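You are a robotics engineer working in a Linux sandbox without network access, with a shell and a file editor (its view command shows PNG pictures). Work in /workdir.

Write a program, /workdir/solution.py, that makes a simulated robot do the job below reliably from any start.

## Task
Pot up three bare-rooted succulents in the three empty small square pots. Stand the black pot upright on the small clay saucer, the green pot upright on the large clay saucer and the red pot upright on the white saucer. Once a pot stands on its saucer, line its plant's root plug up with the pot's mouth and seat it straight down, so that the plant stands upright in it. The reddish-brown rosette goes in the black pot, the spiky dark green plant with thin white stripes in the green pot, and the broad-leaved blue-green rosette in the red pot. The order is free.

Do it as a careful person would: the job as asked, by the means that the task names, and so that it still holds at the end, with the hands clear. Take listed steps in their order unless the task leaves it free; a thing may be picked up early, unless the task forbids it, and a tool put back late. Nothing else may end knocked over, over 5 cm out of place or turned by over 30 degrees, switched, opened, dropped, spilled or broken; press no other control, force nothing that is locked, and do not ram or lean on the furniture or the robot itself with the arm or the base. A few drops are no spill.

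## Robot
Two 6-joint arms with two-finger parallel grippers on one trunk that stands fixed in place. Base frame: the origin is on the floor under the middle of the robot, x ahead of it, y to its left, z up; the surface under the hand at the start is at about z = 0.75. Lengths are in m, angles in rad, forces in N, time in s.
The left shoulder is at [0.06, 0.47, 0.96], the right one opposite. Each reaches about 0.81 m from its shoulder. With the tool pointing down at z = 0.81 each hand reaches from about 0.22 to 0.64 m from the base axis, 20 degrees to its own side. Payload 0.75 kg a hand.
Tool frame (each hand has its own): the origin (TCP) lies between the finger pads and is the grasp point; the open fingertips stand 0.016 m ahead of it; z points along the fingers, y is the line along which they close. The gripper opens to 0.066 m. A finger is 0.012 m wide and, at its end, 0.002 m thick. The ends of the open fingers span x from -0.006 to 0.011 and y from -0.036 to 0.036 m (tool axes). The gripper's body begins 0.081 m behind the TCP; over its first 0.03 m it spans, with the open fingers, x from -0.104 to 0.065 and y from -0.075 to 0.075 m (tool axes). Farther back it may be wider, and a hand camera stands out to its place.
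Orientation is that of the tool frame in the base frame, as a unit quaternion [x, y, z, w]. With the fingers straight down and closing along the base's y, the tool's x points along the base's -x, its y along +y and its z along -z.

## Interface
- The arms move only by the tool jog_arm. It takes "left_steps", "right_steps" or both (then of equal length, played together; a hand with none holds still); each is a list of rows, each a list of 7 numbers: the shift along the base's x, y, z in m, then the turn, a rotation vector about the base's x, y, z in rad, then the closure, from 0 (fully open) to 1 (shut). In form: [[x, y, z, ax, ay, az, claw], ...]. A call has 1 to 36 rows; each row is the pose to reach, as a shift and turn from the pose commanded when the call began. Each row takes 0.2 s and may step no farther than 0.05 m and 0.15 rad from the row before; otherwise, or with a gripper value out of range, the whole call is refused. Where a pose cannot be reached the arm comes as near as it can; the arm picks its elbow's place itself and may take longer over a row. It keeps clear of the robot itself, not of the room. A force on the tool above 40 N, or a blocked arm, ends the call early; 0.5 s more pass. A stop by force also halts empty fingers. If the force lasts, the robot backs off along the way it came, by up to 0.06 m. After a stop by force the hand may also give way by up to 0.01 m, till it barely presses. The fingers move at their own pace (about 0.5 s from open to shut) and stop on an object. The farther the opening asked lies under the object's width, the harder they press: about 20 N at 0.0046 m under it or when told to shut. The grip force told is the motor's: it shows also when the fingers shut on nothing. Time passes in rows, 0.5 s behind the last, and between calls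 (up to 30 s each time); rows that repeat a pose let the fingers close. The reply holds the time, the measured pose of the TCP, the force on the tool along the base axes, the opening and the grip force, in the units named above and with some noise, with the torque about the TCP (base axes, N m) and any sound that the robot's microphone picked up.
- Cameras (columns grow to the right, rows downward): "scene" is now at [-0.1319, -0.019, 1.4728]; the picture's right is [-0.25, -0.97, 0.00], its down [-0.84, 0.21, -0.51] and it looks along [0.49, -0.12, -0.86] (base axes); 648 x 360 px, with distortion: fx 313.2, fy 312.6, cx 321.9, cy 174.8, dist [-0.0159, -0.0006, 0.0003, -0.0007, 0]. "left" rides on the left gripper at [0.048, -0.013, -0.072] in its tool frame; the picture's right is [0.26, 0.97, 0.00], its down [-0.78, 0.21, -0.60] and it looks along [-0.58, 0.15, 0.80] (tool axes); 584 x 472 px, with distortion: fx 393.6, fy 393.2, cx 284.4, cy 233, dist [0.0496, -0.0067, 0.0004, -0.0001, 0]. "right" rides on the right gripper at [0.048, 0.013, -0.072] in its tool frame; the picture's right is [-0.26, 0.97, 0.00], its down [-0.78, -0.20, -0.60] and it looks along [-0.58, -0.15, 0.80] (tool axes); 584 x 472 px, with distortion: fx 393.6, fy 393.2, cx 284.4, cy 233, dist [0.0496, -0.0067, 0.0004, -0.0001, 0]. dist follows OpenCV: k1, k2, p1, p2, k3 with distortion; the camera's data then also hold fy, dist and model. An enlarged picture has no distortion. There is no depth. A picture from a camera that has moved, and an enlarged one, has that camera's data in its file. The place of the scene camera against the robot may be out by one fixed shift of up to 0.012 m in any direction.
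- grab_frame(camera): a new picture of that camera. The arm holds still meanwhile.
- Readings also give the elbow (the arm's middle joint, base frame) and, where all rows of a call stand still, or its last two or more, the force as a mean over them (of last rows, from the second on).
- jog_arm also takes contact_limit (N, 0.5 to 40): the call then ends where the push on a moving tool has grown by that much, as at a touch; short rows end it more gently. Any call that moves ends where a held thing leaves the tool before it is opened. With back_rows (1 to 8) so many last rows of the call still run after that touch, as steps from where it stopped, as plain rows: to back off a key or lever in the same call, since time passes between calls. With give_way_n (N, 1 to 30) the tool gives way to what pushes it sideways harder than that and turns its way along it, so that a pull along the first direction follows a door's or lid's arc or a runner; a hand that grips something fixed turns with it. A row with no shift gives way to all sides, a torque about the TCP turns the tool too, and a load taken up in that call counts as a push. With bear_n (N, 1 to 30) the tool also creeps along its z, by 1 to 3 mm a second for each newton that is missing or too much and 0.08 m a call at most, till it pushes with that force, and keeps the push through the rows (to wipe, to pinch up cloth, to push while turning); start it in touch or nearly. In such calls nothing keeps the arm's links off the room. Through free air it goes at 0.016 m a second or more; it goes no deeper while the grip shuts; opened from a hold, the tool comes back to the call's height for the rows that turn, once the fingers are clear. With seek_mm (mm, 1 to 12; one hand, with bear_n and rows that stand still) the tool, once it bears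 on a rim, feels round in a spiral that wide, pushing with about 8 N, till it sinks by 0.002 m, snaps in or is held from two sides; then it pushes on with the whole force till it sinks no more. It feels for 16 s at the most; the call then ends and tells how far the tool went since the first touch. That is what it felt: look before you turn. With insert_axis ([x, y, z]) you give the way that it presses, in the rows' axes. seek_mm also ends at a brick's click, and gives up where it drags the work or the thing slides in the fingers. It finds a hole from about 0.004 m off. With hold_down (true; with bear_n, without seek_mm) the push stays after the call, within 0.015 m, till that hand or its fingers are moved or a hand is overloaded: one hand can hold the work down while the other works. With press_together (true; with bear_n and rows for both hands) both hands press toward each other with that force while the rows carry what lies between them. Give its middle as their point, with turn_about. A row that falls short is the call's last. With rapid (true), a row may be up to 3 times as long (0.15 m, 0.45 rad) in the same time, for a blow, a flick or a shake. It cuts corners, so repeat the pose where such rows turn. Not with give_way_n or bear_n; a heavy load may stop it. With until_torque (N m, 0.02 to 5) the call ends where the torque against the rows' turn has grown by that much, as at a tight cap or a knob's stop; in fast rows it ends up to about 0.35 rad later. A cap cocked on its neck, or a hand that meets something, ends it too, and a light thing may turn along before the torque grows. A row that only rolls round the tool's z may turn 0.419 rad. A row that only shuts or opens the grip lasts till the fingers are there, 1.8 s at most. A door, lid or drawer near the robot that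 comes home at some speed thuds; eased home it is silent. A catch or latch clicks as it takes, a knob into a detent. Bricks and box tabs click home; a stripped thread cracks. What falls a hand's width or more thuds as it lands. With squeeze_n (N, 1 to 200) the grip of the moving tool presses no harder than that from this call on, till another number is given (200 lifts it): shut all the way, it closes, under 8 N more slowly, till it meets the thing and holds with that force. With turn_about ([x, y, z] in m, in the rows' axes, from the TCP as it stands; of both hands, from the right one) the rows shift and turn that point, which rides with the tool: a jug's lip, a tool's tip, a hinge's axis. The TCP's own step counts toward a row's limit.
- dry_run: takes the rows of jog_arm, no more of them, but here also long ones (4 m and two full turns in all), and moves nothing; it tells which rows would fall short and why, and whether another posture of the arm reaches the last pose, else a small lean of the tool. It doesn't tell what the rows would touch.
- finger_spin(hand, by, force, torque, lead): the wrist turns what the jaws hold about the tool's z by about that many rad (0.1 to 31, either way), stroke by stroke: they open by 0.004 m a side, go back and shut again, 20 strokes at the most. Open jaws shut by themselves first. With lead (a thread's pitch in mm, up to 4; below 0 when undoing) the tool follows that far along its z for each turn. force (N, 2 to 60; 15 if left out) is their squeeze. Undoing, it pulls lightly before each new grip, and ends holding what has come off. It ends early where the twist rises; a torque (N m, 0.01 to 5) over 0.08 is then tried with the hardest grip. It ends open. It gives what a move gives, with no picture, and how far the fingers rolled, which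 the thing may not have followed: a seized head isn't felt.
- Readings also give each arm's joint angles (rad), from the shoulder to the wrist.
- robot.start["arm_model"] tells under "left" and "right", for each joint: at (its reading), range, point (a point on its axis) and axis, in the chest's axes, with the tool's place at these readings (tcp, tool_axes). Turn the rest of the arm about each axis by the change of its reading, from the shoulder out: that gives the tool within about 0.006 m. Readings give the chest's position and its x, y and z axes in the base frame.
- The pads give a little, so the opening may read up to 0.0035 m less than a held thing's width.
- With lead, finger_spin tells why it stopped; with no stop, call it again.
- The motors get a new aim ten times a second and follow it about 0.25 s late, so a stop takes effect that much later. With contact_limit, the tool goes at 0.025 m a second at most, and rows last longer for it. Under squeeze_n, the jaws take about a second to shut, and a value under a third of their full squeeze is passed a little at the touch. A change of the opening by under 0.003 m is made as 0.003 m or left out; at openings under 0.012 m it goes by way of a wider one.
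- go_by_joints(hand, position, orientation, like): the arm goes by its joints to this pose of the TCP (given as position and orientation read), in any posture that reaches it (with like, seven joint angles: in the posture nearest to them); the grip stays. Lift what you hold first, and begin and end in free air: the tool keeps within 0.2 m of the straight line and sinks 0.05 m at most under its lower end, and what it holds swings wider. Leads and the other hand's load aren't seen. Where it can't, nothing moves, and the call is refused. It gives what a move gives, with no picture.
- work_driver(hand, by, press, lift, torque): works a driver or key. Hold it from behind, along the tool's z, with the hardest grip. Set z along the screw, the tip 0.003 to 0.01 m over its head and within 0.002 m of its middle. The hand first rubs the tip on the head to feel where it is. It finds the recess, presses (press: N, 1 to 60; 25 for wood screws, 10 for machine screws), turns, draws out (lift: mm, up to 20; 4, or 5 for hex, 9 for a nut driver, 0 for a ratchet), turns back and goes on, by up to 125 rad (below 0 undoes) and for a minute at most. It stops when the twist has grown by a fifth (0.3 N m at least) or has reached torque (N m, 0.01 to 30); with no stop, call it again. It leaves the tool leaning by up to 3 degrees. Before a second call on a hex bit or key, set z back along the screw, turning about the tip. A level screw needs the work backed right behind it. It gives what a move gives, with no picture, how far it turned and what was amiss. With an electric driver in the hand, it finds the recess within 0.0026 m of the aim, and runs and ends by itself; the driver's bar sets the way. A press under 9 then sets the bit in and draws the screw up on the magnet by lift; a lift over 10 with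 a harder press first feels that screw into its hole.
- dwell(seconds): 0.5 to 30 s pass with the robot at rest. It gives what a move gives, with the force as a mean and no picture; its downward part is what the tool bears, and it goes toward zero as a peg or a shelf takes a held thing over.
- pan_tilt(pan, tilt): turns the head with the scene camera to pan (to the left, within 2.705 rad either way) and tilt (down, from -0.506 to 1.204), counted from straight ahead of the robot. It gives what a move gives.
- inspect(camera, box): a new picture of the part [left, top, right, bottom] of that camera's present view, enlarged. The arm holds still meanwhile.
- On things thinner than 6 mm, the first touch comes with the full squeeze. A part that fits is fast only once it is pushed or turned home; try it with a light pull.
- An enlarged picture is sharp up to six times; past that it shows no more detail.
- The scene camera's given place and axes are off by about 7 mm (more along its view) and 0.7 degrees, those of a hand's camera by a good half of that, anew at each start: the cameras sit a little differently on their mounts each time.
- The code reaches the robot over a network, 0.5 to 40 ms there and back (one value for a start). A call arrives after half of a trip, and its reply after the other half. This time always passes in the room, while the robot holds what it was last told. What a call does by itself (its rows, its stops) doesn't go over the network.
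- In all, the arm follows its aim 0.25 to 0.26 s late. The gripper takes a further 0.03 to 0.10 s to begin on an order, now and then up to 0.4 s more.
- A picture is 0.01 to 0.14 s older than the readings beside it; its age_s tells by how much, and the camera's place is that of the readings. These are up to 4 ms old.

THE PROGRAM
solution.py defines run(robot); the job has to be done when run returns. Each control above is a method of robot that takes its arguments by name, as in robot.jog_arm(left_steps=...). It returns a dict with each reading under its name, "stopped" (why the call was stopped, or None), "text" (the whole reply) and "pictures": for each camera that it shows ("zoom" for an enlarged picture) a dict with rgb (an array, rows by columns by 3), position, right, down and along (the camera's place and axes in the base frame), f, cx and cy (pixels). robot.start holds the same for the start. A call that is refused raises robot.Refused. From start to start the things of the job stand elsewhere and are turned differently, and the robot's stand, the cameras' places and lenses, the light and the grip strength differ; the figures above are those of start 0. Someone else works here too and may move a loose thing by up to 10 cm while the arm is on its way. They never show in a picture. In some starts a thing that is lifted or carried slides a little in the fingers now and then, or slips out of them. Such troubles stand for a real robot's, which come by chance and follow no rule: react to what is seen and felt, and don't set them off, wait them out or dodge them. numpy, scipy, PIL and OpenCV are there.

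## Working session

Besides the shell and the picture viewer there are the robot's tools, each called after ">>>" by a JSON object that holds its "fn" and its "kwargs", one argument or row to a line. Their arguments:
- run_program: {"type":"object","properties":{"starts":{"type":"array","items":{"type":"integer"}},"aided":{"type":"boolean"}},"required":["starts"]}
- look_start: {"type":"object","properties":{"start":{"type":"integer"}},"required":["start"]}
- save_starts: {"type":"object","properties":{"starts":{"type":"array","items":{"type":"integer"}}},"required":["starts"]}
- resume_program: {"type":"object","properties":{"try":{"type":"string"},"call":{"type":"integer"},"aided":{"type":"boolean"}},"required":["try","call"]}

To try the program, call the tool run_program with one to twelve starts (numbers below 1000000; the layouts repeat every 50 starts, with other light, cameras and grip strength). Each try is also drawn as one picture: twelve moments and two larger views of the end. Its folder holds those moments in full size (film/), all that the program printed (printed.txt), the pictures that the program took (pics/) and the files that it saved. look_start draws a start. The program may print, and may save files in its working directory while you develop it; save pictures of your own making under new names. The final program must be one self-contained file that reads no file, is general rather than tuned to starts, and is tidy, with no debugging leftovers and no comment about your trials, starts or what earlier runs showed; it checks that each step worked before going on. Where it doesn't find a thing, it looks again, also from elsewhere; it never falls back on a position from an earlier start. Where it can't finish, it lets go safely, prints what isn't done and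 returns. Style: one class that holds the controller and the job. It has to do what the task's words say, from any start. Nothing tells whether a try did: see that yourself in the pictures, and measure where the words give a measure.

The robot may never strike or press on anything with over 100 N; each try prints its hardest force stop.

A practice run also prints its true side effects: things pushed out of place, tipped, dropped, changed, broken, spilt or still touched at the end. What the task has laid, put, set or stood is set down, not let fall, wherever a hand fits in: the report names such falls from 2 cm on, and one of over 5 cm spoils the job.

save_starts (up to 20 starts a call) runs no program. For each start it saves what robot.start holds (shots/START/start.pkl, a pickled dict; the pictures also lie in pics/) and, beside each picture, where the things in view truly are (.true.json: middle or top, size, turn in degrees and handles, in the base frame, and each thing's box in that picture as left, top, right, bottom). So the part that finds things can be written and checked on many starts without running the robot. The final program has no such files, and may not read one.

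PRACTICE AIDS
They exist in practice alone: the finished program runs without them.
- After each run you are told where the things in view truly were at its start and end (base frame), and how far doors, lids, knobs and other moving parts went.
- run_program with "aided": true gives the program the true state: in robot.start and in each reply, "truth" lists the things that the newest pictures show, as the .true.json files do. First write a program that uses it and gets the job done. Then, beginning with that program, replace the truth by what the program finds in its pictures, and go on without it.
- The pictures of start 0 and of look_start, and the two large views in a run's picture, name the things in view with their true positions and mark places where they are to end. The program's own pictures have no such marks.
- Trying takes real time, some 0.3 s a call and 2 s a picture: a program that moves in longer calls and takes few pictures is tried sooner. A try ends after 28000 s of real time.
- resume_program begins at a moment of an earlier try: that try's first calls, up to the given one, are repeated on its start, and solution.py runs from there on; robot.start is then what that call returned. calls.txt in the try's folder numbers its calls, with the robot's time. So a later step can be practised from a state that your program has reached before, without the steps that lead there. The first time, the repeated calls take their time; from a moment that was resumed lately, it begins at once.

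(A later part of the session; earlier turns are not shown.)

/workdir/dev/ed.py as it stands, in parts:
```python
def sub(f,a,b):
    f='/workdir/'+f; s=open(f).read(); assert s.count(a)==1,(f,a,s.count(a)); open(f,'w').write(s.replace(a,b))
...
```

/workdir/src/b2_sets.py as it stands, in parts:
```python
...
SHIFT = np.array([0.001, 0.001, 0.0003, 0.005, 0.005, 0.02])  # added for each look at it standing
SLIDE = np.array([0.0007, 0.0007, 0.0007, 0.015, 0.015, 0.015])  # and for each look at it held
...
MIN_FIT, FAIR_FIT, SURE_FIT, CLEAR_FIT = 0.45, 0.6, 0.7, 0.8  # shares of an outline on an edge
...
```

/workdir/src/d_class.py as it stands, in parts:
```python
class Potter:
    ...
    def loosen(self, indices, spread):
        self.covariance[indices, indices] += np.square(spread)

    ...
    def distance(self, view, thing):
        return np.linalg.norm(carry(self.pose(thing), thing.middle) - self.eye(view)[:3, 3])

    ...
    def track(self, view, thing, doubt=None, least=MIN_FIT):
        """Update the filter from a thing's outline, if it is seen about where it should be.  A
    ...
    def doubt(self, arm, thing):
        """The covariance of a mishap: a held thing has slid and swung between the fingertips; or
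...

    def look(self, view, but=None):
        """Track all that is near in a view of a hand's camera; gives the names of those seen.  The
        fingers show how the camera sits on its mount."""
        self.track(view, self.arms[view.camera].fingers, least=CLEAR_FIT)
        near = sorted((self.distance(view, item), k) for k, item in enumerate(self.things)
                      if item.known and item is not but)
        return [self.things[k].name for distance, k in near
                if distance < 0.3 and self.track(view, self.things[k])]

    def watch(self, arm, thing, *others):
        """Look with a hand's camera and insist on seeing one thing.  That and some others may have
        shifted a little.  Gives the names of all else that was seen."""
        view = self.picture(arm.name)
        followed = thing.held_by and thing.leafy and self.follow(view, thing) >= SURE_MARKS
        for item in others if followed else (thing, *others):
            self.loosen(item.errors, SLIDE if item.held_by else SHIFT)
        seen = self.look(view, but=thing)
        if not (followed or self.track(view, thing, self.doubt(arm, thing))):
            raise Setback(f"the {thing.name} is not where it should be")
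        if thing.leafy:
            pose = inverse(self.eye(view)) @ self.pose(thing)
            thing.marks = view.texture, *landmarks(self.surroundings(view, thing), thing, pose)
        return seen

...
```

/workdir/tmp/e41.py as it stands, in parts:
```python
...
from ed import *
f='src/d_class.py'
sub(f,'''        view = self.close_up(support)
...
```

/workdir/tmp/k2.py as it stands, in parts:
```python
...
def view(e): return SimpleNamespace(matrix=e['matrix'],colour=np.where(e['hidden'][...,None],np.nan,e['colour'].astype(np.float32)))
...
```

```bash
cd /workdir && export OMP_NUM_THREADS=1 && python3 dev/lg.py 046_start220 74 98 vm; python3 tmp/t56.py 'runs/046*' 'runs/044*' 'runs/043*' | head -16; cat dev/fake.py | head -60
```

```text
74 GRIP 1.0 50.8
75 L [0. 0. 15.] err [-1.6 0.3 -2.2 0. 0.2 0.1] w 50.8
76 l: F 39 0.90 
76 PLACE HOU left cost 0.22 side 180 pitch 0.05 rel yaw 75 [0.487, 0.398, 0.806] yaw -113.0 tilt 0 foot 0.762
77 L [0. 0. 10.] err [0.1 0.5 -0.1 0.1 0.1 -0.2] w 50.8
79 L [58.6 -112.8 67.5] err [0.8 0.5 -0.7 -0.4 0.7 -0.1] w 50.4
80 l: F 38 0.85 ; bP 86 0.48 [8.6 2.0 -0.3|-1|t1/0]; sS 6 0.00 [7.7 0.9 0.2|0|t1/0]
81 L [-35.8 -55.1 -3.1] err [2.6 0.6 1.6 -0.1 -0. 0.3] w 50.4
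82 L [-2.6 -0.6 -11.6] err [-2.3 0.1 -1.6 0.2 0. -0.2] w 50.4
83 l: F 38 0.83 ; bP 25 0.50 [7.4 2.4 -0.2|-1|t1/0]; sS 31 0.23 [7.5 0.9 0.4|0|t1/0]
84 s: sS 105 1.00 [7.6 0.9 0.4|0|t1/0]; bP 135 0.75 [9.1 2.3 -0.2|-1|t1/0]
85 L [0. 1.2 -8.1] err [-0.6 -1.5 1. 0. -0.3 -0.2] w 50.4
86 L [0.6 1.5 -1. ] err [-0.3 0.1 -1.5 0. 0.2 -0.1] w 50.4
87 l: F 38 0.83 ; bP 38 0.44 [9.1 2.3 -0.2|-1|t1/0]; sS 29 0.14 [7.3 0.8 0.6|0|t1/0]; lS 16 0.00 [7.8 1.3 -0.2|0]
88 L [0.3 -0.1 -12.6] err [1.2 0.4 -0.4 -0.1 0. 0.2] w 50.4
89 l: F 37 0.82 ; bP 52 0.60 [15.8 -1.8 1.1|-1|t2/15]; sS 32 0.00 [7.6 0.9 0.4|0|t1/0]; lS 13 0.00 [7.8 1.3 -0.2|0]
90 L [-6.2 0.7 -39.8] err [0.4 0.3 1.4 0. -0.6 -0. ] w 50.4
91 L [-0.4 -0.3 -7.4] err [0.9 -0.1 3. -0.1 0.1 0.2] w 50.4
91 RELEASE [0.501, 0.24, 0.806] yaw 154.0 tilt 5 foot 0.759
92 GRIP 0 66.1
93 L [0.2 1.1 67.2] err [-2.4 1.2 -4.8 0.2 0.5 -0.1] w 66.1
93 PLACED HOU left cost 0.22 side 180 pitch 0.05 rel yaw -2 [0.498, 0.239, 0.804] yaw 154.0 tilt 0 foot 0.761
93 SURVEY
94 L [-190.3 200.2 133. ] err [1.2 -2.2 2.5 0.2 -0.1 -0.3] w 66.1
95 s: wS 226 0.68 [7.6 0.7 0.2|0]; lS 204 0.98 [7.8 1.3 -0.2|0]; sS 94 0.69 [8.6 -0.1 0.4|0|t1/0]; rP 192 0.74 [6.8 0.8 0.0|1]; gP 188 0.81 [7.3 1.2 0.0|1]
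96 s: bP 128 0.31 [20.6 -3.3 -0.3|-1|t2/0]; bP 136 0.74 [15.5 3.5 -5.7|-1|t3/0]; bP 136 0.74 [15.5 3.5 -5.7|-1|t3/0]
96 s95: ECH 210 0.84 [7.2 0.6 0|2]; HAW 276 0.77 [6.8 0.8 0.2|0]
97 s: HOU 107 0.36 [23.0 -1.6 -0.1|-1|t2/0]; HOU 108 0.82 [15.1 0.4 -1.1|-1|t5/0]; HOU 108 0.82 [15.1 0.4 -1.1|-1|t5/0]
97 FOUND wS[7.9 0.4 0.2|0] lS[8.1 1.0 -0.2|0] sS[8.9 -0.3 0.5|0|t1/0] rP[6.8 0.6 0|1] gP[7.5 1.0 0.0|1] bP[15.8 3.5 -5.7|-1|t3/0] ECH[7.3 0.5 0|2] HAW[7.0 0.8 0.2|0] HOU[15.1 0.4 -1.1|-1|t5/0]
97 PICK rP right cost 0.55 side 270 pitch 0.25 rel yaw -51 [0.378, -0.383, 0.779] yaw 143.0 tilt 0 foot 0.75
98 R [15. 87.3 -157.8] err [-0.7 0. 0.2 -0.1 -0. 0.3] w 66.1
44 [2.  2.6 3.1 6.2]
10.1 220 reddi [-7.  7.] t3 | P86:.48 S6:.00 | P25:.50 S31:.23 | P38:.44 S29:.14 | P52:.60 S32:.00
6.8 203 reddi [-1.  7.] t12 | P120:.56 S14:.00 | P38:.59 S31:.79 | P41:.57 S32:.42 | P49:.33 S35:.72
4.6 209 spiky [-2.  4.] t1 | P116:.86 S11:.00 | P17:.76 S35:.00 | P33:.64 S43:.00 | P50:.79 S49:.00
3.3 252 reddi [-1. -3.] t1 | | P1:.00 | P7:.00 S1:.00 | P11:.00 S4:.00
3.1 207 spiky [1. 3.] t1 | P83:.85 S29:.99 | P26:.89 S47:.00 | P16:.88 S40:.00 | P37:.73 S57:.00
3.0 176 spiky [-0. -3.] t1 | P61:.83 S25:.67 | S14:.00 | S17:.00 | P3:.00 S29:.00
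2.9 177 reddi [-3. -0.] t1 | P119:.60 S4:.00 | P84:.84 S27:.00 | P102:.85 S29:.00 | P77:.78 S32:.00
2.9 179 reddi [-3.  1.] t1 | P115:.75 S7:.00 | P101:.38 S38:.00 | P98:.37 S39:.98 | P80:.25 S44:.00
2.8 207 blue- [2. 2.] t1 | P61:.62 S29:.99 | P12:.58 S44:.99 | P10:.00 S46:.00 | P8:.00 S43:.00
2.8 206 blue- [ 2. -2.] t0 | P128:.65 S38:.82 | P79:.72 S52:.86 | P70:.70 S51:.86 | P76:.59 S49:.81
2.6 213 reddi [-2. -2.] t1 | P66:.59 S1:.00 | P31:.52 S24:.00 | P47:.45 S28:.00 | P42:.48 S30:.00
2.6 211 reddi [ 2. -2.] t1 | P121:.77 S7:.00 | P96:.73 S45:.00 | P110:.86 S41:.00 | P108:.83 S42:.00
2.5 210 spiky [-2.  1.] t2 | P81:.86 S25:.72 | P17:.94 S38:.80 | P25:.88 S42:.63 | P33:.94 S46:.59
2.5 212 reddi [2. 2.] t0 | P97:.72 S1:.00 | P43:.84 S27:.00 | P35:.66 S25:.00 | P52:.60 S29:.00
2.4 208 spiky [-2. -1.] t1 | P86:.78 S21:.00 | S21:.00 | S28:.00 | P3:.00 S35:.00
"""python3 dev/fake.py RUN... : plays the recorded replies to the present code (as long as the kinds of call agree); log in tmp/fake/RUN/log.txt"""
import sys,glob,pickle,os
sys.path.insert(0,'/workdir/dev')
from core import *
class End(Exception): pass
class Fake:
    class Refused(Exception): pass
    def __init__(s,run):
        s.start,s.rec=pickle.load(open(run+'/tap.pkl','rb')); s.k=0
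    def __getattr__(s,name):
        def call(**kw):
            if s.k==0 and name=='grab_frame' and s.rec[0][0]!='grab_frame': return dict(s.start)
            if name=='inspect':
                j=s.k; best=(50,None)
                while j<len(s.rec) and s.rec[j][0]=='inspect':
                    d=np.abs(np.subtract(s.rec[j][1]['box'],kw['box'])).sum()
                    if d<best[0]: best=(d,s.rec[j][2])
                    j+=1
                if best[1] is None: return dict(pictures=dict(zoom=s.over))
                return dict(best[1],pictures={k:dict(p,rgb=cv2.imdecode(p['rgb'],1)) for k,p in best[1]['pictures'].items()})
            if name=='jog_arm':
                while s.k<len(s.rec) and s.rec[s.k][0]=='inspect': s.k+=1
            # skip or repeat moves so that pictures stay in step
            if s.k>=len(s.rec): raise End('end')
            while s.rec[s.k][0]!=name:
                if name=='jog_arm' and s.last: return s.last
                if s.rec[s.k][0]=='jog_arm' or s.rec[s.k][0]=='inspect': s.k+=1
                else: raise End('%s at %d, recorded %s'%(name,s.k+1,s.rec[s.k][0]))
                if s.k>=len(s.rec): raise End('end')
            r=dict(s.rec[s.k][2]); s.k+=1
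            if r.get('pictures'): r['pictures']={k:dict(p,rgb=cv2.imdecode(p['rgb'],1)) for k,p in r['pictures'].items()}
            if name=='jog_arm': s.last=r
            if name=='grab_frame' and 'scene' in r['pictures']: s.over=r['pictures']['scene']
            return r
        return call
if __name__=='__main__':
  for run in sorted(sum([glob.glob('/workdir/runs/'+a) for a in sys.argv[1:]],[])):
    d='/workdir/tmp/fake/'+os.path.basename(run); os.makedirs(d,exist_ok=True); os.chdir(d)
    f=Fake(run); f.last=None; p=Spy(Tap(f))
    try: p.work(); print(run,'ended',f.k,len(f.rec))
    except End as e: print(run,e,f.k,len(f.rec))
```

```bash
cd /workdir && export OMP_NUM_THREADS=1 && cp -r src src_v7 && cp solution.py tmp/sol_before.py && cat dev/hooks.py && cat dev/x4.py && cat tmp/t54.py
```

```text
import pickle
TRUE = {'small clay saucer': 'plant saucer', 'large clay saucer': 'clay saucer', 'white saucer': 'white saucer', 'black pot': 'red houseleek nursery pot',
        'green pot': 'zebra haworthia nursery pot', 'red pot': 'blue echeveria nursery pot', 'reddish rosette': 'red houseleek', 'spiky plant': 'zebra haworthia', 'blue-green rosette': 'blue echeveria'}
OFF = {'red houseleek': (-.0015, .0015), 'zebra haworthia': (-.002, .0006), 'blue echeveria': (-.0024, .0043)}
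def true_pose(t):
    R = turn(np.radians(t['yaw'])*UP)
    return frame(np.r_[t['centre'][:2], t['foot_top_z'][0]] + R @ [*OFF.get(t['name'], (0, 0)), 0], R)
class Tap:
    """records every call and reply"""
    def __init__(s, robot):
        s.robot, s.start, s.Refused, s.calls, s.truth = robot, robot.start, robot.Refused, [], {}
        s.note(robot.start)
    def note(s, r):
        for t in r.get('truth', []):
            if 'centre' in t and t['name'] in TRUE.values(): s.truth[t['name']] = dict(t, call=len(s.calls))
    def __getattr__(s, name):
        def call(**kw):
            r = getattr(s.robot, name)(**kw); s.note(r); q = dict(r)
            if q.get('pictures'): q['pictures'] = {k: dict(p, rgb=cv2.imencode('.png', p['rgb'])[1]) for k, p in q['pictures'].items()}
            s.calls.append((name, kw, q))
            if r.get('stopped'): print('   STOP', len(s.calls), r['stopped'][:90])
            return r
        return call
    def save(s): pickle.dump((dict(s.start), s.calls), open('tap.pkl', 'wb'))
np.set_printoptions(precision=1, suppress=True, linewidth=200)
def mmdeg(t): return np.r_[t[:3]*1e3, np.degrees(t[3:])]


class Spy(Potter):
    """logs the estimate against the truth, and draws what was matched"""
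    def __init__(s, robot):
        s.log = open('log.txt', 'w'); s.shots = {}; s.notes = []; Potter.__init__(s, robot)
    def say(s, *a): print(len(s.robot.calls), *a, file=s.log, flush=True)
    def err(s, t, state=None):
        tr = s.robot.truth.get(TRUE.get(t.name))
        if not tr: return ''
        T = true_pose(tr); P = s.pose(t, state); e = P[:3, 3] - T[:3, 3]
        return '[%.1f %.1f %.1f|%.0f|t%.0f/%d]' % (*(e*1e3), np.degrees(wrap(heading(P)-heading(T), t.period)) if t.period else 0, np.degrees(lean(P)), tr['tilt'])
    def picture(s, camera, box=None):
        v = Potter.picture(s, camera, box); v.call = len(s.robot.calls)
        v.im = np.uint8(255*((np.exp(np.nan_to_num(v.colour[..., ::-1], nan=3))-12).clip(0, 255)/255)**.7).copy(); v.n = 0; return v
    def match(s, v, t, *d):
        r = Potter.match(s, v, t, *d)
        if r.seen:
            s.say('   ', v.camera, v.call, t.name + '?'*len(d), r.seen, '%.2f' % r.fit, s.err(t, r.state))
            T = inverse(s.eye(v, r.state)) @ s.pose(t, r.state); sc = s.surroundings(v, t); pts = outline(sc, t, T)[0]; c = (0, 255, 255) if r.fit >= MIN_FIT else (255, 0, 255)
            for u in project(v, carry(T, pts)): cv2.circle(v.im, tuple(np.int32(u.clip(-999, 9999)*16)), 12, c, -1, cv2.LINE_AA, 4)
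            v.n += 1; cv2.putText(v.im, '%d %s %d %.2f' % (v.call, t.name, r.seen, r.fit), (4, 14*v.n), 0, .45, c); cv2.imwrite('v%03d.jpg' % v.call, v.im)
        return r
    def move(s, arm, goal, step=0.028):
        d = between(s.tool(arm), goal)
        try: Potter.move(s, arm, goal, step)
        finally: s.say('  move', arm.name, mmdeg(d)[:3], 'err', mmdeg(between(goal, s.tool(arm))), 'w %.1f' % (arm.opening*1e3))
    def grip(s, arm, claw):
        Potter.grip(s, arm, claw); s.say('GRIP', claw, '%.1f' % (arm.opening*1e3))
    def tell(s, tag, p):
        s.say(tag, p.thing.name, p.arm.name, 'cost %.2f' % p.cost, 'side %.0f pitch %.2f' % (np.degrees(heading(p.grip)) % 360, np.pi-lean(p.grip)), 'rel yaw %.0f' % np.degrees(wrap(heading(s.pose(p.thing) @ p.grip)-bearing(p.arm.links, s.pose(p.thing)))), s.robot.truth.get(TRUE[p.thing.name]))
    def back_out(s, p): s.tell('BACKOUT', p); Potter.back_out(s, p)
    def release(s, arm, site):
        t = arm.load; s.say('RELEASE', s.robot.truth.get(TRUE[t.name]), 'estdrop %.1f tips %.1f' % ((s.pose(t)[2, 3]-site[2, 3])*1e3, (carry(s.tool(arm), finger_parts(arm.opening))[..., 2].min()-site[2, 3])*1e3-54.5)); Potter.release(s, arm, site)
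    def pick(s, p): s.tell('PICK', p); Potter.pick(s, p)
    def place(s, p): s.tell('PLACE', p); Potter.place(s, p); s.tell('PLACED', p)
    def survey(s, *a):
        s.say('SURVEY'); Potter.survey(s, *a); s.say('FOUND', *[t.name + (s.err(t) if t.known else ' MISSING') for t in s.things])
def run(robot):
    robot = Tap(robot); p = Spy(robot)
    try: p.work()
    finally: robot.save()
"""held-pot fits and tilt errors in replayed logs"""
import glob,re,sys,numpy as np,collections
pat=r'(\d+) +(left|right|scene) \d+ (.*?)(\??) (\d+) (\S+) \[(\S+) (\S+) (\S+)\|(\S+)\|t(\d+)/(\d+)'
D=collections.defaultdict(list)
for f in sorted(glob.glob(sys.argv[1]+'/log.txt')):
    held=None; n=0
    for l in open(f):
        m=re.match(r'\d+ PLACE (.*?) (left|right)',l)
        if m: held=m[1]; n=0
        if ' GRIP 0' in l: held=None
        m=re.match(pat,l)
        if m and m[3]==held and not m[4]: D[held,m[2]=='scene'].append((float(m[6]),abs(int(m[11])-int(m[12]))))
for k in sorted(D): a=np.array(D[k]); print(k,len(a),'fit',np.percentile(a[:,0],[0,5,25,50]).round(2),'tilt err',np.percentile(a[:,1],[50,90,100]))
```

```bash
cd /workdir && export OMP_NUM_THREADS=1 && python3 - <<'E'
import sys; sys.path.insert(0,'dev')
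from ed import *
f='src/d_class.py'
sub(f,'''    def look(self, view, but=None):
        """Track all that is near in a view of a hand's camera; gives the names of those seen.  The
        fingers show how the camera sits on its mount."""
        self.track(view, self.arms[view.camera].fingers, least=CLEAR_FIT)
        near = sorted((self.distance(view, item), k) for k, item in enumerate(self.things)
                      if item.known and item is not but)
        return [self.things[k].name for distance, k in near
                if distance < 0.3 and self.track(view, self.things[k])]
''','''    def look(self, view, but=None, doubted=None):
        """Track all that is near in a view of a hand's camera; gives the names of those seen.  The
        fingers show how the camera sits on its mount."""
        arm = self.arms[view.camera]
        self.track(view, arm.fingers, least=CLEAR_FIT)
        near = [item for item in self.things
                if item.known and item is not but and self.distance(view, item) < 0.3]
        return [item.name for item in sorted(near, key=lambda item: self.distance(view, item))
                if self.track(view, item, self.doubt(arm, item) if item is doubted else None)]
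''')
sub(f,'''    def watch(self, arm, thing, *others):
        """Look with a hand's camera and insist on seeing one thing.  That and some others may have
        shifted a little.  Gives the names of all else that was seen."""''','''    def watch(self, arm, thing, support=None):
        """Look with a hand's camera and insist on seeing one thing.  That and its support may have
        shifted a little.  Gives the names of all else that was seen."""''')
sub(f,'''        for item in others if followed else (thing, *others):
            self.loosen(item.errors, SLIDE if item.held_by else SHIFT)
        seen = self.look(view, but=thing)
''','''        if not followed:
            self.loosen(thing.errors, SLIDE if thing.held_by else SHIFT)
        if support:
            self.loosen(support.errors, SHIFT)
        seen = self.look(view, but=thing, doubted=support)
''')
E
python3 dev/mk.py dev/x4.py; rm -rf tmp/fake; time python3 dev/fake.py 046_start220; grep -n "^8[0-9] " tmp/fake/046_start220/log.txt | cut -c1-120
```

```text
Setback: the black pot has been moved
Setback: the left hand is held up
167:80     left 80 fingers 38 0.85 
168:80     left 80 black pot 86 0.48 [8.6 2.0 -0.3|-1|t1/0]
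169:80     left 80 black pot? 101 0.80 [7.6 1.2 0.1|0|t2/0]
170:80     left 80 small clay saucer 5 0.00 [7.7 0.8 0.2|0|t1/0]
171:81   move left [0.  0.  5.4] err [-33.3 -53.7  -6.8   1.1   0.5  -1.2] w 50.4
172:82   move left [ 1.7 -1.2  6.8] err [ -6.8   0.8 -19.9   0.1   1.9  -1.7] w 50.4
173:83   move left [ 6.8 -0.8  9.9] err [-6.8  0.8 -9.9  0.1  1.9 -1.7] w 50.4
174:84     left 84 fingers 38 0.83 
175:84     left 84 black pot 14 0.86 [6.7 0.3 0.1|1|t2/0]
176:84     left 84 small clay saucer 32 1.00 [8.0 0.9 -0.2|0|t1/0]
177:84     left 84 large clay saucer 14 1.00 [8.4 1.2 -0.2|0|t0/0]
178:85     scene 85 small clay saucer 104 1.00 [7.8 0.9 -0.0|0|t1/0]
179:85     scene 85 black pot 118 0.78 [8.4 2.4 0.7|0|t2/0]
180:86   move left [ 7.  -3.6 -2.1] err [-7.6  3.3 -5.   0.5  2.3  0.8] w 50.4
181:87   move left [ 7.6 -3.3  5. ] err [-7.4  4.9 -7.4  0.5  2.7  0.9] w 50.4
182:87 BACKOUT reddish rosette left cost 0.22 side 180 pitch 0.05 rel yaw -0 {'name': 'red houseleek', 'centre': [0.506,
183:88   move left [ 0.   0.  25.2] err [  0.    0.  -25.2   0.    0.    0. ] w 50.4Traceback (most recent call last):
  File "/workdir/dev/fake.py", line 40, in <module>
    try: p.work(); print(run,'ended',f.k,len(f.rec))
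         ~~~~~~^^
  File "/workdir/dev/core.py", line 1231, in work
    self.survey()
    ~~~~~~~~~~~^^
  File "/workdir/dev/core.py", line 1318, in survey
    s.say('SURVEY'); Potter.survey(s, *a); s.say('FOUND', *[t.name + (s.err(t) if t.known else ' MISSING') for t in s.things])
                     ~~~~~~~~~~~~~^^^^^^^
  File "/workdir/dev/core.py", line 947, in survey
    self.overview = self.picture("scene")
                    ~~~~~~~~~~~~^^^^^^^^^
  File "/workdir/dev/core.py", line 1294, in picture
    v = Potter.picture(s, camera, box); v.call = len(s.robot.calls)
  File "/workdir/dev/core.py", line 682, in picture
    view = prepare(camera, reply["pictures"][camera if box is None else "zoom"])
                           ~~~~~~~~~~~~~~~~~^^^^^^^^^^^^^^^^^^^^^^^^^^^^^^^^^^^
KeyError: 'scene'

real	0m32.660s
user	0m29.984s
sys	0m3.033s
```

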